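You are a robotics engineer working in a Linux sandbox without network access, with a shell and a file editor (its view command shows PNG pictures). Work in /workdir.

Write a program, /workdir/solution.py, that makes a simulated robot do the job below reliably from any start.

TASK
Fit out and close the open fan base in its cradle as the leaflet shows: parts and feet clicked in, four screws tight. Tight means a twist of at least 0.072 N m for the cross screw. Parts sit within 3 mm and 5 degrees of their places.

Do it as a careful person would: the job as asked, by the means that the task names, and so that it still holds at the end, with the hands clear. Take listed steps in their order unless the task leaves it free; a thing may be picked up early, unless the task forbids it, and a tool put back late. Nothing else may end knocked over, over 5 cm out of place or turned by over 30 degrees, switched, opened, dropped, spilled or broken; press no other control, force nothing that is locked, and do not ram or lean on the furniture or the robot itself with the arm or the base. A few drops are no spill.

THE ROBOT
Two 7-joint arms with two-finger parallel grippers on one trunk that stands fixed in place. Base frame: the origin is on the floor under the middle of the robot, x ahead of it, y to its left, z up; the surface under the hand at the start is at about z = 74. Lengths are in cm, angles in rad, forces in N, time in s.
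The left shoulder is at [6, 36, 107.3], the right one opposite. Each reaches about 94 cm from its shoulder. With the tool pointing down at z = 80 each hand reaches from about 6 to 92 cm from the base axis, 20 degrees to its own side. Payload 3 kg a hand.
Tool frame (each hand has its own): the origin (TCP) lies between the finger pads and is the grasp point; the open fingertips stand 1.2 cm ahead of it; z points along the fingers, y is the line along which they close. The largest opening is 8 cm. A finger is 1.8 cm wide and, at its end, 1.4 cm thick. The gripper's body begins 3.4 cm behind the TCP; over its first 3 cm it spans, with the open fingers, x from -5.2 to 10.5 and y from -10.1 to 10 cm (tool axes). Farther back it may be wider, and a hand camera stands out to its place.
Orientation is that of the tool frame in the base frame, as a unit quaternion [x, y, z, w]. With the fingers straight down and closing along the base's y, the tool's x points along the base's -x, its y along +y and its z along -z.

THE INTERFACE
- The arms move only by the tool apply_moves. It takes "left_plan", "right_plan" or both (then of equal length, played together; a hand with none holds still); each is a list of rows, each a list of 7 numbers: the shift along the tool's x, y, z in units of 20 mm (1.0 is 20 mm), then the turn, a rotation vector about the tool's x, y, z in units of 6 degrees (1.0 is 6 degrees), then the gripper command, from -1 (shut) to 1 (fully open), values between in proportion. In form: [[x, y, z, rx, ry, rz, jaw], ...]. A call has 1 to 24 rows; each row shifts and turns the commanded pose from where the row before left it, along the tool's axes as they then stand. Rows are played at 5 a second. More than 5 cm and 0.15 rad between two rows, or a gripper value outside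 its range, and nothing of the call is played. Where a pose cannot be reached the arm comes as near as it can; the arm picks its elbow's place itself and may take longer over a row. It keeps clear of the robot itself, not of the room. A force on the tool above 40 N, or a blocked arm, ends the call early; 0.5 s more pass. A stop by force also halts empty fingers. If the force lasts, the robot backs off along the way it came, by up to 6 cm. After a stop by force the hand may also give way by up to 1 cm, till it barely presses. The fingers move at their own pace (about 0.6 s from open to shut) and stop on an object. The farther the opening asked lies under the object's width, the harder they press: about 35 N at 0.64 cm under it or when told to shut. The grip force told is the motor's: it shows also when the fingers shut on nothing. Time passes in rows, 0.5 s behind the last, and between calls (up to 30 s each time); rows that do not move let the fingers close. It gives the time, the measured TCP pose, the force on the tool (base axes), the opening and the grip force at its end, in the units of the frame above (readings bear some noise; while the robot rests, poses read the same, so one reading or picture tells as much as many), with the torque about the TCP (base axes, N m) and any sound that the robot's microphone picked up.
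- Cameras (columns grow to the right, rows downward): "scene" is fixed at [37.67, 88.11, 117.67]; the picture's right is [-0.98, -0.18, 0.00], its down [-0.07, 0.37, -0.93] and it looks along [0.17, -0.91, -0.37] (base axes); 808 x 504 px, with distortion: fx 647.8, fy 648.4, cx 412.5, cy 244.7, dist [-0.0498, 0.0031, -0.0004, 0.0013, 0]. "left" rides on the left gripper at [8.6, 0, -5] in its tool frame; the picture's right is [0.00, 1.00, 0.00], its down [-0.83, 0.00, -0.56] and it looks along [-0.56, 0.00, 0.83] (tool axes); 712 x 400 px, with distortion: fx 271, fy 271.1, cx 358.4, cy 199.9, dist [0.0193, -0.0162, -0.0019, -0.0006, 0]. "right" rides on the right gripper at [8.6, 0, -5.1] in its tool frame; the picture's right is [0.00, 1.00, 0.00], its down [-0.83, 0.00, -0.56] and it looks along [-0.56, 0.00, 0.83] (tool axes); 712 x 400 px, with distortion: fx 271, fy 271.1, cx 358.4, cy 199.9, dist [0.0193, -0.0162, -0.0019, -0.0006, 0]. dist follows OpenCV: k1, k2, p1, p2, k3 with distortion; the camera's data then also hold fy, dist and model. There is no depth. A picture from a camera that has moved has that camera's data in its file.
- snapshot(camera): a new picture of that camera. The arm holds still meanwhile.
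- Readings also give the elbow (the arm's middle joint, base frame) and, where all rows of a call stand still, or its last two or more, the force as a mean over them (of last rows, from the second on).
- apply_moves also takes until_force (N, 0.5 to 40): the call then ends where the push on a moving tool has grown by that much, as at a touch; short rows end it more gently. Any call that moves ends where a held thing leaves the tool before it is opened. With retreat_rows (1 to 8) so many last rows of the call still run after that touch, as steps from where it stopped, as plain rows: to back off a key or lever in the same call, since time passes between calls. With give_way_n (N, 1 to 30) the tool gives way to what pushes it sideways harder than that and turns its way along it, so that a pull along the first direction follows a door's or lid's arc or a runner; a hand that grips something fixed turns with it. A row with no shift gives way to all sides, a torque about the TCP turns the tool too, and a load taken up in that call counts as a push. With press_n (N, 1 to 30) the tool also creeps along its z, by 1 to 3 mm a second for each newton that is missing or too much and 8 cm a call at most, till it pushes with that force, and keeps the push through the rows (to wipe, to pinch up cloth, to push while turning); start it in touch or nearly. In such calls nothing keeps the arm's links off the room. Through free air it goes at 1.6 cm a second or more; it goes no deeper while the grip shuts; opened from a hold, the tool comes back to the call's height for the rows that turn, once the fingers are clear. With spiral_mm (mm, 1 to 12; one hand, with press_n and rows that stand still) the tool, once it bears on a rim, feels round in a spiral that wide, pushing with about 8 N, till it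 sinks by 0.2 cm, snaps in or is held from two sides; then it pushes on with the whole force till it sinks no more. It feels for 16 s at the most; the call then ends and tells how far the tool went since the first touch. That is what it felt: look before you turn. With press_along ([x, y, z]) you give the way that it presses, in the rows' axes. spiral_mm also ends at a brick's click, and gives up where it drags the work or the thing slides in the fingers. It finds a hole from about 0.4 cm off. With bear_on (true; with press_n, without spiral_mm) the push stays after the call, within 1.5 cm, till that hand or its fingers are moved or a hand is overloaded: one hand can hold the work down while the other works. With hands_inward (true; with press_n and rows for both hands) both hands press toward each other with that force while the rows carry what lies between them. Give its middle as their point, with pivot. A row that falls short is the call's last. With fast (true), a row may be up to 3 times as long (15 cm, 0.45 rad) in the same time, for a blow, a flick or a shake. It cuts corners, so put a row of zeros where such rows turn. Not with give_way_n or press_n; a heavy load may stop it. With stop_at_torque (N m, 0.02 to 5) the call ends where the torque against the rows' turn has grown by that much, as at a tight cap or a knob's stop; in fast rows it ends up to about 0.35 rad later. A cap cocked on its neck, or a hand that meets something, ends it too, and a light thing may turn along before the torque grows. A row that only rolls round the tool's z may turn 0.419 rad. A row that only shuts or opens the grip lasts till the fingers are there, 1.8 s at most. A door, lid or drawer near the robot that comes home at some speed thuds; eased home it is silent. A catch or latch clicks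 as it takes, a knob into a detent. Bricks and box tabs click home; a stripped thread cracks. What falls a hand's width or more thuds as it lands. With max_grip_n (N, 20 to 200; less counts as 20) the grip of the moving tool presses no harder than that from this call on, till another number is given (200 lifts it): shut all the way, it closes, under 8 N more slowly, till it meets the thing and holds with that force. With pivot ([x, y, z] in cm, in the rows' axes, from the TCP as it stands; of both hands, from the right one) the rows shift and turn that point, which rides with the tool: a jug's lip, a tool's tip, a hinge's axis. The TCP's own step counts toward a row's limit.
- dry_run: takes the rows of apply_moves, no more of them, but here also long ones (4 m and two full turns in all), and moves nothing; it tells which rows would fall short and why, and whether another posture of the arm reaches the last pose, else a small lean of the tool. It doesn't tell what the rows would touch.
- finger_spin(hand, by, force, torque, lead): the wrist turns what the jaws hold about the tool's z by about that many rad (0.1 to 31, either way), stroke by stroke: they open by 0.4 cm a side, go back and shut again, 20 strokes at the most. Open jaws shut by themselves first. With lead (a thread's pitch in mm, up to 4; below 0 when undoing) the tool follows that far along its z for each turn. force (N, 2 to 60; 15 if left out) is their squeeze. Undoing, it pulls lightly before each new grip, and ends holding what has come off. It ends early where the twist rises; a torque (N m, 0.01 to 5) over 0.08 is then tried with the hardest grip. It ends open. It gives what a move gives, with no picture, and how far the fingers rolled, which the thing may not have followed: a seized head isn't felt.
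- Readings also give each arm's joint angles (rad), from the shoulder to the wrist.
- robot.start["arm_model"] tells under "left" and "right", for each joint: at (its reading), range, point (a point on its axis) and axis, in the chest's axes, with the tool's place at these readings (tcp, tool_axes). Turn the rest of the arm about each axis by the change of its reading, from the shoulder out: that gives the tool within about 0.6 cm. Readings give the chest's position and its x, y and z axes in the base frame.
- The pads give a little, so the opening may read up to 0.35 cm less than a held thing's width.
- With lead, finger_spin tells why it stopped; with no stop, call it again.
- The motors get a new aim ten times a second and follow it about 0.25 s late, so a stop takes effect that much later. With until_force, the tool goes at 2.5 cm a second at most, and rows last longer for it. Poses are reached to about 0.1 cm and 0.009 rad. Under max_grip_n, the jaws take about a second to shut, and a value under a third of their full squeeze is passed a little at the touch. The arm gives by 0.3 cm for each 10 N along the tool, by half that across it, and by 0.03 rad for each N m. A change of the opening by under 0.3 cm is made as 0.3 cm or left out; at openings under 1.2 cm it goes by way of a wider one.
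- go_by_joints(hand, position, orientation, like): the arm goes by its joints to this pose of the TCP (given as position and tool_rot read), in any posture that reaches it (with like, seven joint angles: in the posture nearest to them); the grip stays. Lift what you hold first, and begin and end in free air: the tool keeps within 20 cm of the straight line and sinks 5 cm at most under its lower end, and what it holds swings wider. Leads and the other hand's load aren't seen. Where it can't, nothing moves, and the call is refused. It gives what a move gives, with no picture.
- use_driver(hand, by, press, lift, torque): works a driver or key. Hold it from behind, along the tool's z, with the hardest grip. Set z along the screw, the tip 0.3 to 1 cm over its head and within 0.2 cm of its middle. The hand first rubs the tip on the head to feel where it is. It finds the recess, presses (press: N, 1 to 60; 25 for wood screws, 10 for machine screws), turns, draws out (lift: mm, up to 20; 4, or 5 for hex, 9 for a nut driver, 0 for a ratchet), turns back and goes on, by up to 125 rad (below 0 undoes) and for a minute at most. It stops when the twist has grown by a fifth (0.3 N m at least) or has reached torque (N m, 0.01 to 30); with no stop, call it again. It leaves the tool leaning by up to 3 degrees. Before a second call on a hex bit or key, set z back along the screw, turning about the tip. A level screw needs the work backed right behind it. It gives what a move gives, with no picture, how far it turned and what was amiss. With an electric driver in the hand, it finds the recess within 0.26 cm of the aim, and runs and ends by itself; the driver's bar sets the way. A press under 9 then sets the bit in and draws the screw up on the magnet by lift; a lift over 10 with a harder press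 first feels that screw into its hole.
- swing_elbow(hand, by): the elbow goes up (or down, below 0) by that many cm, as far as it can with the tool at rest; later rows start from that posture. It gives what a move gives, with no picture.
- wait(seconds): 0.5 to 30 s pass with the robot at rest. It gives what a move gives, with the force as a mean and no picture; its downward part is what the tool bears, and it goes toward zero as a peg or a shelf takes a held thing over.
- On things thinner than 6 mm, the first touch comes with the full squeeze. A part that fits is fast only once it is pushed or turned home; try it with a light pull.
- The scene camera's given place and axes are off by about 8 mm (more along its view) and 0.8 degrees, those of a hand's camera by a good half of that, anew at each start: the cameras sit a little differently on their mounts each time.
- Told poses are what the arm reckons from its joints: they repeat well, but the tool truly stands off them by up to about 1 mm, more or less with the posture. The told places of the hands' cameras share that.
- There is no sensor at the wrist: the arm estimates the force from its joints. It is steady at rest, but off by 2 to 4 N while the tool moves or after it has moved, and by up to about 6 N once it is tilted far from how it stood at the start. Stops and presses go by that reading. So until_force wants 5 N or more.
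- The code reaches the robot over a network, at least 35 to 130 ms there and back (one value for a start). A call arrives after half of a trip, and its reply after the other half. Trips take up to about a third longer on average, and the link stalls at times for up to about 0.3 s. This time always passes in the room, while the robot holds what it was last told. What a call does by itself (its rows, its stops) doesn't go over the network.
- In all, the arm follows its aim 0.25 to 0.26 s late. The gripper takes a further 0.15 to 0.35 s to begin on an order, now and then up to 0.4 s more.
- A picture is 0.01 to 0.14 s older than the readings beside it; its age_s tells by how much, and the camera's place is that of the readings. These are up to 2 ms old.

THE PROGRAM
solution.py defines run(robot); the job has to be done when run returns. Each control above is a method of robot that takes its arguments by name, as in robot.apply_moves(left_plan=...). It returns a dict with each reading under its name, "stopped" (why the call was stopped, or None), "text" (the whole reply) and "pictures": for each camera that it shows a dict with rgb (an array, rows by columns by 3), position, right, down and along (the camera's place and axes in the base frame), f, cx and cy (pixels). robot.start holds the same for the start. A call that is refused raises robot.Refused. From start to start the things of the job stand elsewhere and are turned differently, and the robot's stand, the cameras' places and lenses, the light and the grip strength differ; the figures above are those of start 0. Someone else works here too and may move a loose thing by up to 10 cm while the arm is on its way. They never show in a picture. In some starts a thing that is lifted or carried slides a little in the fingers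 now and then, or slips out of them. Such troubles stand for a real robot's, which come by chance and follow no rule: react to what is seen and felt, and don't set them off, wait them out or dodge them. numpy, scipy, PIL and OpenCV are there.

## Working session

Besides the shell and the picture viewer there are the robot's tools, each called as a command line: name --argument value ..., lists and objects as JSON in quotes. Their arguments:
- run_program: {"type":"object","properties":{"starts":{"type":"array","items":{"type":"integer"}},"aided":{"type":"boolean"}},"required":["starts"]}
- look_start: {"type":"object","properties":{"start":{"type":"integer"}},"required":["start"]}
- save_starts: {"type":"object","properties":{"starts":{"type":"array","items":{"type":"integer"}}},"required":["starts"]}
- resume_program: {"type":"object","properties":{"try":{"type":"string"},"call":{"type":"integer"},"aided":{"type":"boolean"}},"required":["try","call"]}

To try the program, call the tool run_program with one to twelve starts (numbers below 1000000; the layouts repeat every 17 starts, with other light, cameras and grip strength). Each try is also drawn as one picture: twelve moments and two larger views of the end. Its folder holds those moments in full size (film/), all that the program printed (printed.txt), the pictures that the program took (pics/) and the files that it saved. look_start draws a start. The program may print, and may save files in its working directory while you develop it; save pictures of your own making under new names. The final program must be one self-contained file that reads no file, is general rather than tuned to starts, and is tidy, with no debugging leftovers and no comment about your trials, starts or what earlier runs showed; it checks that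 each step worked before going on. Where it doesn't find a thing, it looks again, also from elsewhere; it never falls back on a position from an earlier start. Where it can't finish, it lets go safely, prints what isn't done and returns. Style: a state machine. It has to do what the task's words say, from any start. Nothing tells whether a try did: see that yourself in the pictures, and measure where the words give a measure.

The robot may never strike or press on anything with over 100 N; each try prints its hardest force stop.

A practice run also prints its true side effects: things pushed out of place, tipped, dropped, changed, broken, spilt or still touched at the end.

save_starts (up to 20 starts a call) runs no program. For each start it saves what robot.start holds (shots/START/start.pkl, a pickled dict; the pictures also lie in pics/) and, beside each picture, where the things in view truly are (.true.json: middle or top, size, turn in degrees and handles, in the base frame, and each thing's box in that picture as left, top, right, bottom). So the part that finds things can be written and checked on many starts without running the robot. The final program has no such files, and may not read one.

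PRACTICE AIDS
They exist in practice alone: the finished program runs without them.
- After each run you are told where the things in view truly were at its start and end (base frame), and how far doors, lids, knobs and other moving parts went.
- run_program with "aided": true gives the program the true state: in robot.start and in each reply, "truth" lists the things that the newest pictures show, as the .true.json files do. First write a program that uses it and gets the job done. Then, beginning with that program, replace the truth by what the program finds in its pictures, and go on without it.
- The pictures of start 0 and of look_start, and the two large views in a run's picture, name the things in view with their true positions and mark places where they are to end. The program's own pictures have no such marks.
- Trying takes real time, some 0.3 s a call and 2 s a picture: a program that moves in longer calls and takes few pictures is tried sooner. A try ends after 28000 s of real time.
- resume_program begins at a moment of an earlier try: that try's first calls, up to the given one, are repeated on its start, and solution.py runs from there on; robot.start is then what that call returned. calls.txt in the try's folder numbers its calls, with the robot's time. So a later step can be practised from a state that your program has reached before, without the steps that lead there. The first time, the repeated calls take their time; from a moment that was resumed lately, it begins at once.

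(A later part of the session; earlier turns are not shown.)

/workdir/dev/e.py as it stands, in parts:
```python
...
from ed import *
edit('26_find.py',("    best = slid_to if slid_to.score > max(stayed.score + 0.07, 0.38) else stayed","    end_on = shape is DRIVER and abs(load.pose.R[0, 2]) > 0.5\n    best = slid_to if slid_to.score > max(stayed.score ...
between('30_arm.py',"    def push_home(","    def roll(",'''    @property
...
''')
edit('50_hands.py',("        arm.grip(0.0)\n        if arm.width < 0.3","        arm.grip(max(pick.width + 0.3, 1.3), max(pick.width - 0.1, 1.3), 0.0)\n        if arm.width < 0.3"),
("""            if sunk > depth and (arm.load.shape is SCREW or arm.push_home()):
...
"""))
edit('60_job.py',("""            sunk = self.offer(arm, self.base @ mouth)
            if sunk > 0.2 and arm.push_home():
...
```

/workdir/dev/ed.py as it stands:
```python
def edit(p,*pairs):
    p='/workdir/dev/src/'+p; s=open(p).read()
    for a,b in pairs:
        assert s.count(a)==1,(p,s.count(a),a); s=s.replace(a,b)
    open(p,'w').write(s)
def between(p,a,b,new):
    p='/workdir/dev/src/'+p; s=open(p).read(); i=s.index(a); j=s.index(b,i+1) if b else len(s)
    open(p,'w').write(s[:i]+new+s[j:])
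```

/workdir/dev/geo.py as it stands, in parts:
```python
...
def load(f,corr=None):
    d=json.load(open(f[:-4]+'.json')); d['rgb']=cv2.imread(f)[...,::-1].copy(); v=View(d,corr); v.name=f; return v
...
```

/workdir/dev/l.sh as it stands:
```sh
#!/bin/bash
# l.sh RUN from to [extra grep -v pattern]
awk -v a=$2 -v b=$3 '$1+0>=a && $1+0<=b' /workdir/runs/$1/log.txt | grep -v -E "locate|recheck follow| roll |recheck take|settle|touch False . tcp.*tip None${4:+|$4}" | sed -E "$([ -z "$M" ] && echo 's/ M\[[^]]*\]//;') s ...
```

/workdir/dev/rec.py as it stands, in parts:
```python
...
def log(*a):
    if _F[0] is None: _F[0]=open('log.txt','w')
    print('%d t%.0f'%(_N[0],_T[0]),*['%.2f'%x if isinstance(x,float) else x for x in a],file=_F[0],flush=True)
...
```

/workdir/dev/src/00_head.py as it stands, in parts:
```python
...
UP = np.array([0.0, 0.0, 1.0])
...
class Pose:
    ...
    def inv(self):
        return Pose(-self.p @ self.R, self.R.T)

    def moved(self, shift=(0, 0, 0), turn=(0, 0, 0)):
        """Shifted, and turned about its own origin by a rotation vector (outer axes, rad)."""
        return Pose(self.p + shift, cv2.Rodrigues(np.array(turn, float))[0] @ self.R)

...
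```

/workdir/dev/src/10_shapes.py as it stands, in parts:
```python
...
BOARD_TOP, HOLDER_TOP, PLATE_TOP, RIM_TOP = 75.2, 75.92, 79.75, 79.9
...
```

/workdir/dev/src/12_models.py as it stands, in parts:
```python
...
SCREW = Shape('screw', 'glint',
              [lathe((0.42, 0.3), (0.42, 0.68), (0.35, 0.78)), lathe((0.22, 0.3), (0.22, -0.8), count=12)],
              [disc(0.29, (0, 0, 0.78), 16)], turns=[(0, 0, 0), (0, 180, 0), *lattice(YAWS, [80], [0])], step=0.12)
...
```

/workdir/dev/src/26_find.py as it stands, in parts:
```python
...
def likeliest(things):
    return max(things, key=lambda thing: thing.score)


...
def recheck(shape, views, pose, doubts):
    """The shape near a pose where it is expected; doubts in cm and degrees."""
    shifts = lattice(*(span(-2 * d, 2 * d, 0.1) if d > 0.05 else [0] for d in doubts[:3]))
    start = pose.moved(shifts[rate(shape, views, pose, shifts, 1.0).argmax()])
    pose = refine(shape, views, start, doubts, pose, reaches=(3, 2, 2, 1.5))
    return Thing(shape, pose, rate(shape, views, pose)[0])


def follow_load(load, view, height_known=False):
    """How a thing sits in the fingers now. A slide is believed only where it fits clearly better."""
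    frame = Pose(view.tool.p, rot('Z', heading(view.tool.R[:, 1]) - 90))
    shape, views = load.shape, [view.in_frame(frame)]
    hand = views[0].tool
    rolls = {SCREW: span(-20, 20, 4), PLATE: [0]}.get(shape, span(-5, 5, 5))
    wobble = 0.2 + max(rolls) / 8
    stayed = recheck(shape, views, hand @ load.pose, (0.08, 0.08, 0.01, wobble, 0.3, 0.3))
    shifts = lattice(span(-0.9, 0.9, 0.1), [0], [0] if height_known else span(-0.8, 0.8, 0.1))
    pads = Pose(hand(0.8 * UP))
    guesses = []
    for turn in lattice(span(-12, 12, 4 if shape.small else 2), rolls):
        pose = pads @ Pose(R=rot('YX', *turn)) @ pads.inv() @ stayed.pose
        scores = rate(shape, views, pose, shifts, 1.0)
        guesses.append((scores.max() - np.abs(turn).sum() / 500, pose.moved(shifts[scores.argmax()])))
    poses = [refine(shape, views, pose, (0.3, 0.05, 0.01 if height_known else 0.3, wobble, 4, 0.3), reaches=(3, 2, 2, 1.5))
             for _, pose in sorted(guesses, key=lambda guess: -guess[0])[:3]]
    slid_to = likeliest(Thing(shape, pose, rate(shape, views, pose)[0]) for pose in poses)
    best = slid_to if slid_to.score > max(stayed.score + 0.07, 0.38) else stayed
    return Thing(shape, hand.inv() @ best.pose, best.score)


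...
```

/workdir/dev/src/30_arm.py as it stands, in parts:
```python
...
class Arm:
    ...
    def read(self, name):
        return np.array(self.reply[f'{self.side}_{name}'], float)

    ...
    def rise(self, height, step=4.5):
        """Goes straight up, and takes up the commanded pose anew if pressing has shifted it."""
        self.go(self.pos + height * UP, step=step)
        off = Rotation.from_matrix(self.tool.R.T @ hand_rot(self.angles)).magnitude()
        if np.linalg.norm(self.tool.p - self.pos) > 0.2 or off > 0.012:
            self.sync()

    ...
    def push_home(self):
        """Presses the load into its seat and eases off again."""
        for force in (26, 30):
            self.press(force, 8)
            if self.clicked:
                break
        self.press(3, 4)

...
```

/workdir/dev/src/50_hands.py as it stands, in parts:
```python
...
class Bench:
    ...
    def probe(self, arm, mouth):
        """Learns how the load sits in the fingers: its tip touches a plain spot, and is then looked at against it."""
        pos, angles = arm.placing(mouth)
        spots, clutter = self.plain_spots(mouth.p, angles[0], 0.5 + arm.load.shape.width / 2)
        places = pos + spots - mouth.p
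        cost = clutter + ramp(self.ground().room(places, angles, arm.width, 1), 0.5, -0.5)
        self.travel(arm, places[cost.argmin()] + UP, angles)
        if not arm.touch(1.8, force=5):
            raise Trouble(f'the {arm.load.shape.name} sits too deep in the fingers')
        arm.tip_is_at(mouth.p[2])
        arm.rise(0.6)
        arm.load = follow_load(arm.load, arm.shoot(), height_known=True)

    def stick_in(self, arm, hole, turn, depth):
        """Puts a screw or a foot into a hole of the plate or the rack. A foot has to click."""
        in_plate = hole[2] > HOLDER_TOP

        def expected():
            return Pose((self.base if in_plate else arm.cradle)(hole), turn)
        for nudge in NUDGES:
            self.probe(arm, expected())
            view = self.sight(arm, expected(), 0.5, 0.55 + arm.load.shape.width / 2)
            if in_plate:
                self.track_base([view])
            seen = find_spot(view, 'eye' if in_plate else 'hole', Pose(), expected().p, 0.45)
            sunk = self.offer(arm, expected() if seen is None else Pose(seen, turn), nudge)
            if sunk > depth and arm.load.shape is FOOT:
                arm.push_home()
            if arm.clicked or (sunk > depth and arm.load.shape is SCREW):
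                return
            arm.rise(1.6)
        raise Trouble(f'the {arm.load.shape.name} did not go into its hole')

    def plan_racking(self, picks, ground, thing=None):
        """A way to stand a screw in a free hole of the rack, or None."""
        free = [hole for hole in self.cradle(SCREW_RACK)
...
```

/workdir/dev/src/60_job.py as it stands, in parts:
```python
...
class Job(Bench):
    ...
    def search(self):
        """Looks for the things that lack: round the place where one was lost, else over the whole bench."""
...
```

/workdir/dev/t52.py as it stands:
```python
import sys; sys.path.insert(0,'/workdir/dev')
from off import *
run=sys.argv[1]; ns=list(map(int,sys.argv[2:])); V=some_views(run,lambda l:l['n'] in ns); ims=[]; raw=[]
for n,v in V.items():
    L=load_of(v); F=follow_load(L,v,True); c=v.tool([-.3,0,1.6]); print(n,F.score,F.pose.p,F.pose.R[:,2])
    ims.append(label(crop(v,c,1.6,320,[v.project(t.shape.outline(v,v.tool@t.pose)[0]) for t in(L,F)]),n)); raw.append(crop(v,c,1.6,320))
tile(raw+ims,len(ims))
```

View /tmp/a.png

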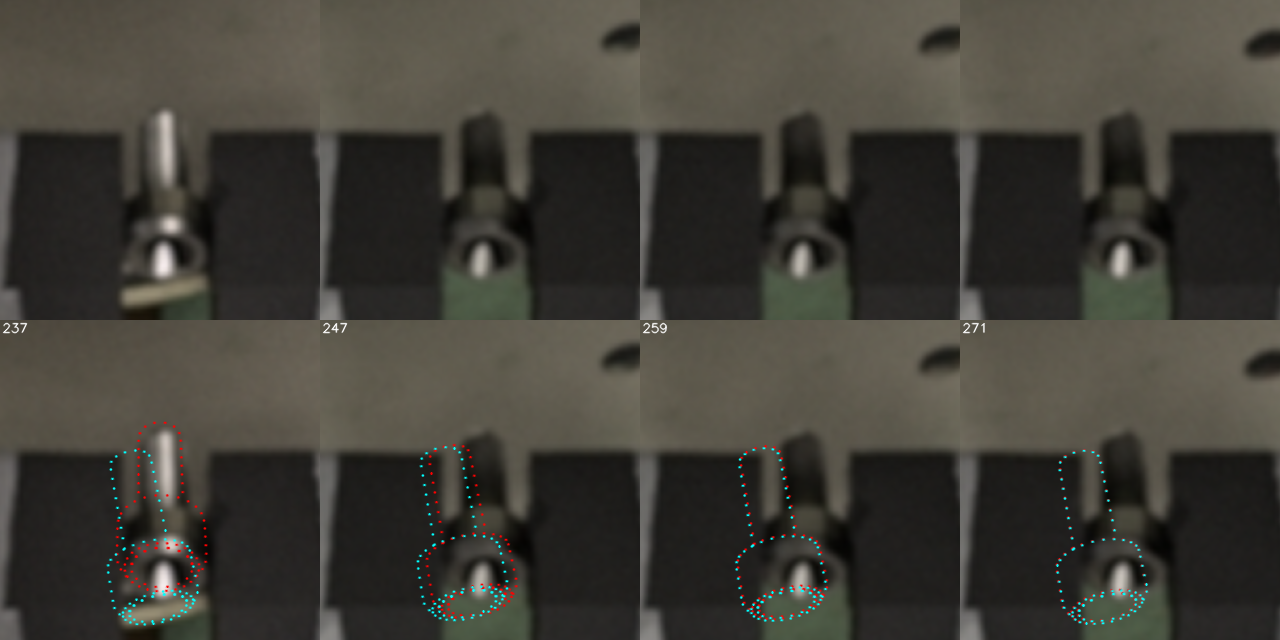

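```bash
cd /workdir/dev; python - <<'E'
import sys; sys.path.insert(0,'/workdir/dev')
from ed import *
edit('26_find.py',('''def follow_load(load, view, height_known=False):
    """How a thing sits in the fingers now. A slide is believed only where it fits clearly better."""
''','''def follow_load(load, hold, view, height_known=False):
    """How a thing, taken with some hold, sits in the fingers now. A slide is believed only where it fits clearly better."""
'''),
("""    stayed = recheck(shape, views, hand @ load.pose, (0.08, 0.08, 0.01, wobble, 0.3, 0.3))
""","""    last, first = hand @ load.pose, hand @ hold
    first = first.moved(height_known * UP * (last(shape.tip) - first(shape.tip)))
    last, first = (recheck(shape, views, pose, (0.08, 0.08, 0.01, wobble, 0.3, 0.3)) for pose in (last, first))
    stayed = likeliest([last, first])
"""),("@ pads.inv() @ stayed.pose","@ pads.inv() @ first.pose"))
import re
for f in('50_hands.py','60_job.py'):
    p='/workdir/dev/src/'+f; s=open(p).read(); open(p,'w').write(s.replace('follow_load(arm.load, ','follow_load(arm.load, arm.pick.hold, '))
E
sed -i 's/follow_load(L,v,True)/follow_load(L,H,v,True)/; s/^for n,v in V.items():/H=load_of(V[ns[0]]).pose\nfor n,v in V.items():/' t52.py; python t52.py 034_start57 237 247 259 271; ./l.sh 034_start65 740 900 "grep -v -E locate|settle|recheck|base|spot" | cut -c1-200 | head -60
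```

```text
237 0.3887434340939276 [-0.9  -0.17  1.43] [-0.15  0.18 -0.97]
247 0.5061903796753244 [-0.71  0.02  1.57] [ 0.03 -0.03 -1.  ]
259 0.5218537910824549 [-0.59  0.01  1.47] [ 0.1  -0.04 -0.99]
271 0.479336651387375 [-0.55  0.02  1.44] [ 0.1  -0.03 -0.99]
740 touch True r tcp [60.32 -3.53 81.51] tip [60.31 -3.55 79.45] F[-2.2 -0.9 2.5] w1.61
742 load 0.66 [-0.01 -0. 0.61] z[3. 0.] -> [0.15 -0.04 0.62] z[3. -0.1] 
749 touch True r tcp [62.46 -4.64 81.13] tip [62.29 -4.72 79.37] F[-0.5 -0.8 2.1] w1.66
749 offer [62.27 -4.66 79.75] sunk 0.38
750 ! ['heard: snap'] None
750 press None r tcp [62.62 -4.64 80.97] tip [62.47 -4.71 79.21] F[-2.1 -3.2 24.] w1.66
751 press None r tcp [62.5 -4.61 80.99] tip [62.34 -4.69 79.23] F[1.4 -1.8 4.3] w1.66
753 STATE fit_foot cpu 70
759 inspect foot True [69.68 -22.25 74.92] r[-1. 0. 0.] tilt 0
759 plan fill_hole r cost 2.9 lean 6 spin 0 pick [69.99 -22.26 75.91] [-1. 6. 0.] open 2.8 hold [0.42 0. 0.95] -> [59.3 9.3 79.2] [0. 6. 0.] tilt 0
768 took foot 1.59 [0.53 0. 0.82] z[-6. 0.]
770 touch True r tcp [58.82 6.85 81.51] tip [58.38 6.85 79.49] F[0.1 -0.8 1.9] w1.59
772 load 0.62 [0.5 0. 0.56] z[-6. 0.] -> [0.74 0. 0.54] z[-12.8 5.] SLID
779 touch True r tcp [59.42 9.27 81.45] tip [58.82 9.32 79.61] F[-1.3 -0.1 3.1] w1.64
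779 offer [58.9 9.35 79.75] sunk 0.14
780 press None r tcp [59.54 9.33 81.09] tip [58.94 9.38 79.25] F[-6.7 -3.3 27.1] w1.66
781 press None r tcp [59.57 9.34 81.08] tip [58.97 9.39 79.24] F[-5.7 -4. 29.9] w1.69
782 press None r tcp [59.56 9.33 81.22] tip [58.96 9.38 79.38] F[0.6 -0.5 5.1] w1.69
785 touch True r tcp [57.74 7.51 81.53] tip [57.14 7.56 79.69] F[-1.3 0.3 1.7] w1.69
787 load 0.55 [0.73 0.01 0.48] z[-12.8 5.] -> [0.77 -0.04 0.47] z[-16.7 5.2] 
794 touch True r tcp [59.44 9.4 81.51] tip [58.84 9.42 79.69] F[-2.4 -0.7 2.] w1.69
794 offer [58.83 9.4 79.75] sunk 0.06
797 touch True r tcp [57.63 7.6 81.56] tip [57.03 7.62 79.74] F[-3.4 -0.3 1.6] w1.69
799 load 0.64 [0.77 -0.04 0.46] z[-16.7 5.2] -> [0.78 -0.03 0.46] z[-16.7 5.4] 
806 touch True r tcp [59.56 9.3 81.54] tip [58.94 9.33 79.73] F[-1.5 -0.6 1.1] w1.69
806 offer [58.82 9.34 79.75] sunk 0.02
809 touch True r tcp [57.7 7.55 81.56] tip [57.09 7.58 79.75] F[-2.1 -0.3 2.3] w1.69
811 load 0.60 [0.78 -0.03 0.45] z[-16.7 5.4] -> [0.79 -0.03 0.45] z[-16.7 5.5] 
818 touch True r tcp [59.32 9.31 81.26] tip [58.69 9.33 79.45] F[-1.8 -0.6 2.8] w1.69
818 offer [58.86 9.37 79.75] sunk 0.30
819 press None r tcp [59.39 9.32 81.14] tip [58.76 9.34 79.33] F[-6.5 -3.9 25.3] w1.69
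820 press None r tcp [59.41 9.33 81.13] tip [58.79 9.34 79.32] F[-5. -4.5 28.6] w1.69
821 press None r tcp [59.38 9.32 81.22] tip [58.75 9.33 79.41] F[-1.7 -1. 4.7] w1.66
824 touch True r tcp [57.67 7.55 81.56] tip [57.05 7.58 79.75] F[-0.9 0.9 2.5] w1.66
826 load 0.61 [0.79 -0.03 0.45] z[-16.7 5.5] -> [0.77 -0.04 0.46] z[-16.8 5.6] 
833 touch True r tcp [59.39 9.5 81.52] tip [58.79 9.52 79.71] F[-2.1 0.1 2.] w1.66
833 offer [58.73 9.41 79.75] sunk 0.04
836 touch True r tcp [57.6 7.62 81.55] tip [56.98 7.65 79.74] F[-1.5 -0.4 2.4] w1.66
838 load 0.64 [0.77 -0.04 0.45] z[-16.8 5.6] -> [0.77 -0.04 0.45] z[-16.8 5.7] 
842 touch True r tcp [59.28 9.32 81.27] tip [58.67 9.34 79.46] F[-1.5 -0.4 1.8] w1.66
842 offer [58.75 9.4 79.75] sunk 0.29
843 press None r tcp [59.33 9.31 81.13] tip [58.73 9.33 79.32] F[-6.9 -3.8 25.8] w1.69
844 press None r tcp [59.36 9.31 81.12] tip [58.76 9.33 79.31] F[-7.5 -4.4 29.6] w1.69
845 press None r tcp [59.32 9.33 81.24] tip [58.72 9.35 79.43] F[-0.6 -1.1 4.1] w1.66
848 touch True r tcp [57.56 7.6 81.56] tip [56.96 7.62 79.75] F[-1.6 -0.3 1.4] w1.66
850 load 0.61 [0.77 -0.04 0.45] z[-16.8 5.7] -> [0.77 -0.04 0.46] z[-16.8 5.9] 
855 touch True r tcp [59.25 9.49 81.54] tip [58.65 9.52 79.73] F[-1.3 -0.6 1.8] w1.66
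855 offer [58.73 9.34 79.75] sunk 0.02
858 touch True r tcp [57.6 7.53 81.56] tip [57. 7.56 79.75] F[-1.6 -1.6 3.] w1.66
860 load 0.61 [0.77 -0.04 0.46] z[-16.8 5.9] -> [0.76 -0.04 0.46] z[-16.8 6.] 
865 touch True r tcp [59.29 9.18 81.26] tip [58.69 9.21 79.45] F[-2.3 -0.2 2.1] w1.66
865 offer [58.69 9.34 79.75] sunk 0.30
866 press None r tcp [59.32 9.21 81.13] tip [58.73 9.24 79.32] F[-7.8 -3.2 24.1] w1.69
867 press None r tcp [59.36 9.23 81.13] tip [58.77 9.26 79.31] F[-7.1 -1.6 29.] w1.66
868 press None r tcp [59.35 9.22 81.24] tip [58.76 9.25 79.43] F[-2. 1.2 4.4] w1.66
871 touch True r tcp [57.56 7.55 81.56] tip [56.97 7.57 79.75] F[-1.9 -1.7 2.6] w1.66
873 load 0.63 [0.76 -0.04 0.46] z[-16.8 6.] -> [0.76 -0.04 0.46] z[-16.9 6.] 
880 touch True r tcp [59.75 9.25 81.55] tip [59.16 9.28 79.74] F[-1.2 -0.5 1.9] w1.66
880 offer [58.86 9.26 79.75] sunk 0.01
883 touch True r tcp [57.67 7.38 81.55] tip [57.08 7.4 79.74] F[-0.9 -0.7 2.7] w1.66
```

```bash
cd /workdir/dev; python - <<'E'
import sys; sys.path.insert(0,'/workdir/dev')
from ed import *
edit('50_hands.py',("""        in_plate = hole[2] > HOLDER_TOP
""","""        in_plate, pushes = hole[2] > HOLDER_TOP, 0
"""),("""                arm.push_home()
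            if arm.clicked or (sunk > depth and arm.load.shape is SCREW):
                return
            arm.rise(1.6)
""","""                arm.push_home()
                pushes += 1
            if arm.clicked or (sunk > depth and arm.load.shape is SCREW):
                return
            arm.rise(1.6)
            if pushes == 2:
                break
"""))
E
python lint.py; ./l.sh 034_start65 900 1160 "grep -E STATE|plan|took|offer|load|TROUB|!" | grep -v recheck | cut -c1-170 | tail -52
```

```text
2024 lines; long: []
1007 press None r tcp [55.25 -4.3 81.1] tip [55.27 -4.31 79.29] F[-4.7 -2.1 28.3] w1.66
1008 press None r tcp [55.19 -4.33 81.21] tip [55.2 -4.35 79.4] F[0.3 0.5 4.5] w1.66
1011 touch True r tcp [57.55 -4.46 81.53] tip [57.55 -4.48 79.72] F[-2. -0.1 1.1] w1.66
1015 base [1015] 1 [58.79 1.05] -0.8
1015 spot 1015 eye [-0. -0. 0.]
1020 touch True r tcp [55.06 -4.4 81.33] tip [55.03 -4.39 79.55] F[-1.6 -0.9 0.2] w1.66
1021 press None r tcp [55.12 -4.39 81.09] tip [55.1 -4.37 79.31] F[-4.5 -2.2 23.9] w1.66
1022 press None r tcp [55.15 -4.38 81.08] tip [55.13 -4.36 79.3] F[-4.3 -2.4 29.1] w1.66
1023 press None r tcp [55.11 -4.38 81.21] tip [55.08 -4.38 79.43] F[-0.7 0.5 4.4] w1.66
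1026 touch True r tcp [57.62 -4.41 81.52] tip [57.59 -4.41 79.74] F[-0.8 -0.2 1.7] w1.66
1030 base [1030] 1 [58.72 0.97] -0.8
1030 spot 1030 eye [-0. -0. 0.]
1035 touch True r tcp [55.03 -4.36 81.21] tip [54.98 -4.36 79.44] F[-0.5 -0.9 1.8] w1.66
1036 press None r tcp [55.07 -4.33 81.12] tip [55.03 -4.31 79.35] F[-6. -4.1 25.3] w1.66
1037 press None r tcp [55.1 -4.31 81.12] tip [55.06 -4.3 79.35] F[-4.1 -3.2 29.7] w1.66
1038 press None r tcp [55.03 -4.33 81.24] tip [54.98 -4.33 79.47] F[1.2 0.6 3.6] w1.66
1041 touch True r tcp [57.66 -4.54 81.55] tip [57.61 -4.54 79.78] F[-1. -0.7 3.1] w1.66
1045 base [1045] 1 [58.66 0.98] -1.0
1045 spot 1045 eye [0. 0. 0.]
1050 touch True r tcp [54.93 -4.56 81.54] tip [54.93 -4.57 79.74] F[-1.1 -0.4 1.9] w1.66
1053 touch True r tcp [57.59 -4.53 81.53] tip [57.59 -4.53 79.73] F[-1.4 -0.6 1.6] w1.66
1057 base [1057] 1 [58.67 1.] -1.0
1057 spot 1057 eye [-0.01 -0. 0.]
1062 touch True r tcp [55.3 -4.5 81.53] tip [55.28 -4.52 79.75] F[-0.8 0.3 2.3] w1.66
1065 touch True r tcp [57.55 -4.5 81.53] tip [57.52 -4.5 79.75] F[-0.9 -1. 1.4] w1.66
1069 base [1069] 1 [58.65 0.99] -1.1
1069 spot 1069 eye [0. -0. 0.]
1074 touch True r tcp [54.7 -4.48 81.56] tip [54.67 -4.49 79.78] F[-1. -0.1 1.2] w1.66
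1076 STATE put_back cpu 83
1078 touch True r tcp [69.42 -22.31 75.77] tip [69. -22.17 74.04] F[-0.9 0. 0.8] w1.66
1080 STATE fit_foot cpu 83
1086 inspect foot True [71.03 -22.33 74.65] r[89. 0.2 91.7] tilt 92
1099 touch True r tcp [40.72 -1.95 75.5] tip [41.03 -1.95 73.99] F[-1.5 -1.7 4.2] w1.61
1101 STATE fit_foot cpu 89
1107 inspect foot True [40.59 -2.13 74.83] r[-89.8 -0.6 32.3] tilt 32
1119 touch True r tcp [58.92 -4.39 81.64] tip [58.48 -4.4 79.52] F[-1.2 -0.4 2.2] w1.61
1123 base [1123] 1 [59.02 1.09] -0.3
1123 spot 1123 eye [0. -0. 0.]
1128 touch True r tcp [55.69 -4.31 81.61] tip [55.4 -4.3 79.72] F[-0.2 -1.1 1.7] w1.66
1131 touch True r tcp [59.19 -4.39 81.63] tip [58.89 -4.38 79.74] F[-0.3 -0.1 1.] w1.66
1135 base [1135] 1 [59.08 1.06] -0.0
1135 spot 1135 eye [0. -0. 0.]
1140 touch True r tcp [55.73 -4.44 81.57] tip [55.47 -4.45 79.69] F[-1.2 -0.7 2.1] w1.66
1143 touch True r tcp [59.23 -4.47 81.64] tip [58.96 -4.49 79.76] F[0. -1.4 2.4] w1.66
1147 base [1147] 1 [59.15 1.14] 0.1
1147 spot 1147 eye [0. 0. 0.]
1150 touch True r tcp [55.85 -4.29 81.26] tip [55.51 -4.36 79.38] F[-1.7 -1.4 4.8] w1.66
1151 press None r tcp [55.94 -4.23 81.08] tip [55.6 -4.29 79.2] F[-8.1 -4.3 25.6] w1.66
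1152 press None r tcp [55.98 -4.21 81.04] tip [55.64 -4.26 79.16] F[-9.2 -6.1 30.5] w1.69
1153 press None r tcp [55.9 -4.22 81.04] tip [55.56 -4.26 79.16] F[-0.9 -1.8 4.] w1.69
1158 elbow [-3.11, -26.79, 137.29]
1158 END ['capacitor', 'switch', 'terminal block', 'plate', 'screw', 'screw', 'screw', 'screw', 'foot', 'foot', 'foot'] ['tight', 'tight', 'tight', 'tight']
```

```bash
cd /workdir/dev; cat > t53.py <<'E'
import re,glob,numpy as np
rows=[]
for d in sorted(glob.glob('/workdir/runs/03[1-9]*')):
    name=None; cur=None
    for l in open(d+'/log.txt'):
        m=re.search(r'plan fill_hole . cost \S+ lean (\S+) .* hold \[(.*?)\]',l)
        if m: lean=float(m[1]); h0=np.array(m[2].split(),float)
        m=re.search(r'took (\w+)',l)
        if m: name=m[1]; k=0
        if name!='foot': continue
        m=re.search(r' load (\S+) .* -> \[(.*?)\] z\[(.*?)\]',l)
        if m: p=np.array(m[2].split(),float); a=np.array(m[3].split(),float)
        m=re.search(r'offer .* sunk (\S+)',l)
        if m:
            t=np.radians(a[0]); ax=np.array([np.sin(t),0,-np.cos(t)]); low=min((np.array([x,0,1.2])-p)@ax for x in(-.9,.9))+.7
            cur=[d[-2:],k,lean,h0[0],h0[2],p[0],p[2],a[0],a[1],round(low,2),float(m[1]),0,0]; rows.append(cur); k+=1
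        if cur and 'heard: snap' in l: cur[-1]=1
        if cur and ' press ' in l: cur[-2]+=1
        if 'STATE' in l: cur=None
print('run k lean h0x h0z x z pitch roll clear sunk presses snap')
for r in rows:
    if (r[1]==0 and not r[-1]) or (r[-2]>2 and r[1]<5): print(*[float(x) if isinstance(x,np.floating) else x for x in r])
g=np.array([r[2:] for r in rows if r[1]==0 and r[-1]],float); print(len(g),'first ok; |lean|',np.abs(g[:,0]).round().tolist(),'clear',np.percentile(g[:,7],[0,10,50,90]))
E
python t53.py
```

```text
run k lean h0x h0z x z pitch roll clear sunk presses snap
38 0 3.0 0.01 0.95 -0.32 0.93 -3.0 0.1 0.37 0.02 0 0
38 0 0.0 -0.2 0.9 -0.28 0.98 -0.0 0.2 0.48 0.08 0 0
52 0 3.0 0.01 0.95 0.03 0.9 -3.0 0.1 0.35 -0.0 0 0
60 0 0.0 -0.1 0.9 -0.13 1.03 -0.0 -0.1 0.53 0.12 0 0
62 0 3.0 0.01 0.95 -0.19 1.0 -3.0 0.1 0.44 0.01 0 0
62 0 6.0 0.02 1.0 -0.01 1.01 -6.0 -0.0 0.42 0.07 0 0
66 0 9.0 0.32 1.0 0.33 1.33 -9.0 -0.1 0.74 0.07 0 0
53 0 -6.0 -0.42 0.95 -0.49 0.94 6.0 0.0 0.4 0.01 0 0
53 0 3.0 0.01 0.95 -0.05 0.96 -3.0 0.0 0.41 -0.03 0 0
56 0 6.0 0.02 1.0 -0.13 1.16 -8.5 0.1 0.51 0.05 0 0
71 0 3.0 -0.09 0.95 -0.18 0.89 -3.1 -0.0 0.33 0.01 0 0
61 0 0.0 0.0 0.9 -0.1 0.76 -0.0 -0.0 0.26 0.11 0 0
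63 0 0.0 -0.1 0.9 -0.21 0.77 -0.0 0.0 0.27 0.02 0 0
65 0 6.0 0.42 0.95 0.74 0.54 -12.8 5.0 0.02 0.14 3 0
65 3 6.0 0.42 0.95 0.79 0.45 -16.7 5.5 -0.05 0.3 3 0
65 0 0.0 0.0 0.9 0.14 0.68 -10.4 -5.0 0.05 0.05 0 0
65 3 0.0 0.0 0.9 0.17 0.65 -10.4 -5.1 0.03 0.23 3 0
65 4 0.0 0.0 0.9 0.13 0.65 -12.8 -5.0 -0.01 0.32 3 0
65 0 0.0 -0.4 0.9 -0.3 0.74 0.0 0.0 0.24 0.03 0 0
65 2 0.0 -0.4 0.9 -0.26 0.76 -6.3 5.0 0.14 0.37 3 1
69 0 0.0 -0.2 0.9 -0.22 0.91 -0.0 -0.0 0.41 0.09 0 0
69 0 3.0 -0.09 0.95 -0.17 0.9 -3.0 -0.0 0.34 0.04 0 0
45 first ok; |lean| [0.0, 0.0, 0.0, 0.0, 0.0, 3.0, 0.0, 6.0, 3.0, 0.0, 0.0, 0.0, 0.0, 0.0, 18.0, 0.0, 3.0, 0.0, 3.0, 0.0, 3.0, 0.0, 0.0, 3.0, 6.0, 6.0, 3.0, 0.0, 3.0, 0.0, 0.0, 0.0, 3.0, 0.0, 0.0, 0.0, 3.0, 6.0, 0.0, 3.0, 3.0, 0.0, 3.0, 6.0, 6.0] clear [0.07  0.28  0.35  0.442]
```

```bash
cd /workdir/dev; cat > t54.py <<'E'
import re,glob,numpy as np,pickle
from scipy.spatial.transform import Rotation
CR=Rotation.from_euler('YZ',[-34.22,90],degrees=True).as_matrix(); X=[]
for d in sorted(glob.glob('/workdir/runs/03[1-9]*')):
    st=None; Z={'l':[],'r':[]}
    for l in open(d+'/log.txt'):
        if 'STATE' in l: st=l.split()[3]; k=0
        m=re.search(r'touch True (.) tcp \[([^\]]*)\]',l)
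        if m and st=='run_down':
            if k==0: Z[m[1]].append(round(float(m[2].split()[2])-81.1,2))
            k+=1
    L=pickle.load(open(d+'/views.pkl','rb')); M={l['side'][0]:(CR@l['mount'][:3]).round(2).tolist() for l in L}
    print(d[-2:],*[(Z[h],M[h]) for h in 'lr' if Z[h]])
    X+=[(np.mean(Z[h]),*M[h]) for h in 'lr' if Z[h]]
X=np.array(X); print(X.mean(0).round(2),X.std(0).round(2),np.corrcoef(X.T)[0].round(2))
E
python t54.py
```

```text
34 ([0.0, 0.03, 0.01, 0.04], [0.52, 0.29, -0.48])
38 ([0.01, 0.02], [0.61, 0.25, -0.86]) ([0.03, 0.04], [0.07, 0.34, -0.07])
39 ([0.03, 0.04, 0.05, 0.04], [-0.04, 0.16, -0.01])
43 ([0.03, 0.05, 0.04], [-0.33, -0.25, 0.32])
45 ([0.19, 0.14, 0.14, 0.14], [-0.62, 0.18, 0.33])
50 ([0.05, 0.05, 0.08, 0.07], [-0.54, 0.34, 0.46])
52 ([0.05, 0.05, 0.04, 0.05], [-0.51, 0.04, 0.81])
54 ([0.05, 0.04], [0.72, 0.23, 0.1]) ([0.03, 0.02], [0.41, 0.33, -0.03])
60 ([0.04, 0.04, 0.06, 0.05], [0.19, 0.43, -0.16])
62 ([0.02, 0.01, 0.03, 0.02], [-0.12, 0.21, 0.39])
66 ([0.07, 0.08], [-0.15, 0.02, 0.69]) ([0.03, 0.04], [1.01, 0.07, -0.1])
67 ([0.05], [0.0, -0.03, 0.26]) ([0.01, 0.0, 0.0], [-0.09, -0.08, 0.25])
51 ([0.03, 0.04, 0.04, 0.01], [0.32, 0.22, -0.38])
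53 ([0.04, 0.07, 0.07, 0.05], [0.0, -0.26, -0.11])
55 ([0.03, 0.02], [-0.35, -0.06, 0.23]) ([0.04, 0.04], [0.29, 0.2, -0.4])
56 ([-0.05, -0.06, -0.06, -0.08], [0.12, -0.21, 0.13])
58 ([0.02, 0.03, 0.04, 0.03], [0.07, -0.23, -0.25])
71 ([0.06, 0.07, 0.04], [-0.4, -0.02, 0.54]) ([0.03], [0.23, 0.27, 0.37])
57 ([0.05, 0.05, 0.05, 0.03], [0.61, -0.18, -0.64])
59 ([0.01, 0.03, 0.04, 0.04], [-0.02, -0.22, -0.55])
61 ([0.09, 0.08], [-0.48, -0.49, 0.34]) ([0.03, 0.01], [0.49, -0.11, -0.97])
63 ([0.04, 0.07, 0.05, 0.05], [-0.22, -0.09, 0.19])
65 ([-0.15, -0.15, -0.16, -0.13], [-0.06, 0.25, -0.39])
69 ([0.04, 0.02, 0.01, 0.04], [-0.17, 0.15, 0.43])
[0.03 0.05 0.06 0.01] [0.05 0.4  0.22 0.44] [ 1.   -0.25 -0.09  0.32]
```

```bash
cd /workdir/dev; ./l.sh 034_start65 0 560 | grep -E "touch|took|offer|inspect| load" | cut -c1-150 | head -56
```

```text
37 inspect screw True [44.04 -14.29 74.8] r[8. 0. 0.] tilt 0
43 inspect screw True [48.49 9.57 74.75] r[0.9 0. 0.] tilt 0
51 inspect screw True [75.21 -21.55 74.89] r[3.5 0. 0.] tilt 0
58 inspect screw True [79.3 -5.04 74.97] r[1. 0. 0.] tilt 0
64 inspect capacitor True [43.39 4.46 74.9] r[-35. 0. 0.] tilt 0
80 took capacitor 1.90 [-0.69 0. 1.25] z[21. 0.]
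82 load 0.74 [-0.69 0. 1.25] z[21. 0.] -> [-0.8 0.02 1.21] z[21. 0.] 
84 touch True l tcp [59.09 6.94 79.45] tip [59.12 6.62 77.16] F[-1.7 0.8 1.7] w1.90
84 offer [59.07 6.65 77.8] sunk 0.64
94 inspect switch True [71.11 22.25 74.94] r[84. 0. 0.] tilt 0
107 took switch 2.91 [-0.05 0. 1.24] z[0. 0.]
109 load 0.70 [-0.05 0. 1.24] z[0. 0.] -> [-0.06 0.04 1.24] z[0.2 0.2] 
114 touch True l tcp [59.1 0.76 79.3] tip [59.14 0.7 77.06] F[-0.3 -1. 0.6] w2.91
114 offer [59.13 0.71 77.8] sunk 0.74
124 inspect terminal block True [63.56 28.02 74.89] r[90.3 0. 0.] tilt 0
137 took terminal block 1.90 [-0.05 0. 1.36] z[0. 0.]
139 load 0.75 [-0.05 0. 1.36] z[0. 0.] -> [-0.05 0.04 1.19] z[0.3 -0.1] 
144 touch True l tcp [59.16 -4.79 79.26] tip [59.21 -4.76 77.19] F[-1.1 0. 1.6] w1.90
144 offer [59.21 -4.65 77.8] sunk 0.61
156 inspect foot True [73.84 -8.71 75.01] r[-0.9 0. 0.] tilt 0
165 took foot 1.59 [-0.04 0. 0.9] z[0. 0.]
167 touch True r tcp [40.98 0.95 75.72] tip [41.02 0.97 73.67] F[0.4 -0.3 0.6] w1.56
175 inspect screw True [79.21 -5.18 74.74] r[-1.7 0. 0.] tilt 0
184 took screw 0.78 [0.42 0. 1.38] z[-3. -0.]
186 touch True r tcp [63.4 -20.57 77.93] tip [63.09 -20.74 75.73] F[-0.4 -0.3 0.4] w0.78
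188 load 0.66 [0.41 0. 1.19] z[-3. -0.] -> [0.58 0.01 1.23] z[-0.5 0.7] 
193 touch True r tcp [65.89 -18.29 77.22] tip [65.39 -18.55 75.19] F[-0.1 -1. 1.1] w0.78
193 offer [65.35 -18.47 75.92] sunk 0.73
202 inspect plate True [77.28 1.01 73.83] r[2.1 0. 0.] tilt 0
215 took plate 3.17 [-0.57 0.45 1.66] z[9. -0.]
217 load 0.88 [-0.57 0.45 1.66] z[9. -0.] -> [-0.53 0.5 1.62] z[9.4 0.2] 
222 touch True r tcp [59.39 1.64 81.28] tip [59.15 1.13 79.5] F[-1.4 0.3 -2.] w3.17
222 offer [59.16 1.14 79.9] sunk 0.40
234 inspect screw True [44. -14.34 74.71] r[-1.3 0. 0.] tilt 0
241 took screw 0.78 [0.44 0. 1.28] z[-3. 0.]
243 touch True r tcp [62.74 -6.15 81.75] tip [63. -6.42 79.65] F[-0.4 -1. 1.6] w0.78
245 load 0.71 [0.44 0. 1.18] z[-3. 0.] -> [0.53 0.01 1.18] z[-3. 0.2] 
252 touch True r tcp [60.91 -8.13 81.02] tip [61.24 -8.47 79.02] F[-0.3 0. 0.9] w0.78
252 offer [61.26 -8.43 79.75] sunk 0.73
261 touch True r tcp [60.9 -8.36 80.95] tip None F[0.3 -1.5 1.5] w1.79
305 touch True r tcp [60.97 -8.33 81.26] tip None F[0. -1.1 1.4] w0.00
312 inspect screw True [65.38 -18.49 75.82] r[1.4 0. 0.] tilt 0
321 took screw 0.78 [0.06 0. 1.37] z[0. 0.]
323 touch True r tcp [55.54 8.85 81.82] tip [55.5 8.85 79.65] F[-0.6 -1.2 1.4] w0.78
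325 load 0.64 [0.06 -0. 1.27] z[0. 0.] -> [0.22 0.09 1.26] z[-0.9 -6.4] 
332 touch True r tcp [56.73 11.25 81.07] tip [56.53 11.21 79.] F[0.5 -1.2 1.3] w0.78
332 offer [56.58 11.22 79.75] sunk 0.75
341 touch True r tcp [56.49 11.22 80.95] tip None F[-0.8 -0.8 0.9] w1.77
385 touch True r tcp [56.47 11.17 81.25] tip None F[-1.1 -1.3 2.] w0.00
392 inspect screw True [48.41 9.42 74.66] r[3.7 0. 0.] tilt 0
401 took screw 0.78 [0.01 0. 1.28] z[0. 0.]
403 touch True r tcp [60.8 8.82 81.72] tip [60.8 8.82 79.64] F[-0.3 -0.8 1.5] w0.78
405 load 0.61 [0.01 -0. 1.17] z[0. 0.] -> [0.12 0.02 1.17] z[0. -0.3] 
412 touch True r tcp [61.7 10.83 81.01] tip [61.57 10.85 79.04] F[-0.6 -1.3 0.5] w0.78
412 offer [61.55 10.86 79.75] sunk 0.71
421 touch True r tcp [61.53 10.84 80.94] tip None F[0.3 -1.1 1.6] w1.79
```

```bash
cd /workdir/dev; cat > t55.py <<'E'
import re,glob,numpy as np,collections
X=[]
for d in sorted(glob.glob('/workdir/runs/03[1-9]*')):
    st=None; D=collections.defaultdict(lambda:[[],[],[],[],[]]); first=0
    for l in open(d+'/log.txt'):
        if 'STATE' in l: st=l.split()[3]; k=0; first=0
        m=re.search(r'inspect (screw|foot) True \[([^\]]*)\].*tilt 0',l)
        if m: z=float(m[2].split()[2]); zi=z-min({'screw':(74.8,76.0),'foot':(75.0,)}[m[1]],key=lambda t:abs(t-z))
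        if re.search(r'took (screw|foot) ',l) and st in('set_screw','fit_foot'): first=1
        m=re.search(r'touch True (.) tcp \[([^\]]*)\] tip (?:\[([^\]]*)\])?',l)
        if m:
            h=m[1]
            if st=='run_down' and k==0: D[h][0].append(float(m[2].split()[2])-81.135)
            k+=1
            if first==1 and float(m[3].split()[2])>79: D[h][1].append(zi); D[h][2].append(float(m[3].split()[2])-79.75); first=2
        m=re.search(r' load \S+ \[(.*?)\] .* -> \[(.*?)\]',l)
        if m and first==2: dd=np.array(m[2].split(),float)-np.array(m[1].split(),float); D[h][3].append(dd[0]); D[h][4].append(dd[1]); first=0
    for h,x in D.items():
        if len(x[1])>2 and x[0]: X.append([np.median(a) for a in x]); print(d[-2:],h,*['%+.2f'%a for a in X[-1]],end=' | ')
print(); print(np.corrcoef(np.array(X).T).round(2))
E
python t55.py; python - <<'E'
import json,glob
for r in('034_start65','034_start63','031_start45'):
    f=sorted(glob.glob(f'/workdir/runs/{r}/pics/*_right.json'))[1]; d=json.load(open(f)); print(r,{k:d[k] for k in('f','fy','cx','cy','dist')})
E
```

```text
34 l -0.02 +0.01 +0.05 -0.07 +0.01 | 38 r -0.00 +0.16 +0.04 -0.12 +0.01 | 39 r +0.00 -0.00 +0.02 -0.05 -0.03 | 43 r +0.00 +0.01 +0.04 -0.07 +0.01 | 45 l +0.10 -0.05 -0.02 +0.00 +0.01 | 50 r +0.02 -0.03 +0.04 -0.03 +0.04 | 52 r +0.02 +0.02 +0.05 -0.07 +0.03 | 54 l +0.01 +0.03 +0.06 -0.11 +0.00 | 60 r +0.01 +0.02 +0.02 -0.03 +0.00 | 62 l -0.02 +0.06 +0.07 -0.14 +0.03 | 66 r -0.00 +0.15 +0.08 -0.06 +0.01 | 67 l +0.02 +0.13 +0.01 -0.09 +0.02 | 67 r -0.04 +0.00 +0.04 -0.02 +0.01 | 51 l -0.00 +0.03 +0.08 -0.03 +0.01 | 53 r +0.02 +0.02 +0.04 -0.05 +0.02 | 55 l -0.01 +0.03 +0.07 -0.03 +0.01 | 55 r +0.00 +0.09 +0.01 -0.07 +0.01 | 56 r -0.09 +0.05 +0.05 -0.03 +0.01 | 58 r -0.01 +0.05 +0.04 -0.02 +0.02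 | 71 l +0.02 +0.03 +0.09 -0.02 +0.01 | 71 r -0.01 +0.15 +0.00 -0.05 +0.03 | 57 r +0.02 +0.04 +0.07 -0.08 +0.02 | 59 r -0.00 +0.05 +0.05 -0.06 +0.03 | 61 r -0.02 +0.14 -0.01 -0.08 +0.02 | 63 r +0.02 +0.08 +0.04 -0.06 +0.01 | 65 r -0.19 -0.09 -0.13 +0.15 +0.01 | 69 r -0.01 -0.01 +0.03 -0.01 +0.01 | 
[[ 1.    0.16  0.47 -0.51  0.06]
 [ 0.16  1.    0.28 -0.63  0.19]
 [ 0.47  0.28  1.   -0.65  0.06]
 [-0.51 -0.63 -0.65  1.   -0.11]
 [ 0.06  0.19  0.06 -0.11  1.  ]]
034_start65 {'f': 271.0, 'fy': 271.1, 'cx': 358.4, 'cy': 199.9, 'dist': [0.0193, -0.0162, -0.0019, -0.0006, 0]}
034_start63 {'f': 271.0, 'fy': 271.1, 'cx': 358.4, 'cy': 199.9, 'dist': [0.0193, -0.0162, -0.0019, -0.0006, 0]}
031_start45 {'f': 271.0, 'fy': 271.1, 'cx': 358.4, 'cy': 199.9, 'dist': [0.0193, -0.0162, -0.0019, -0.0006, 0]}
```

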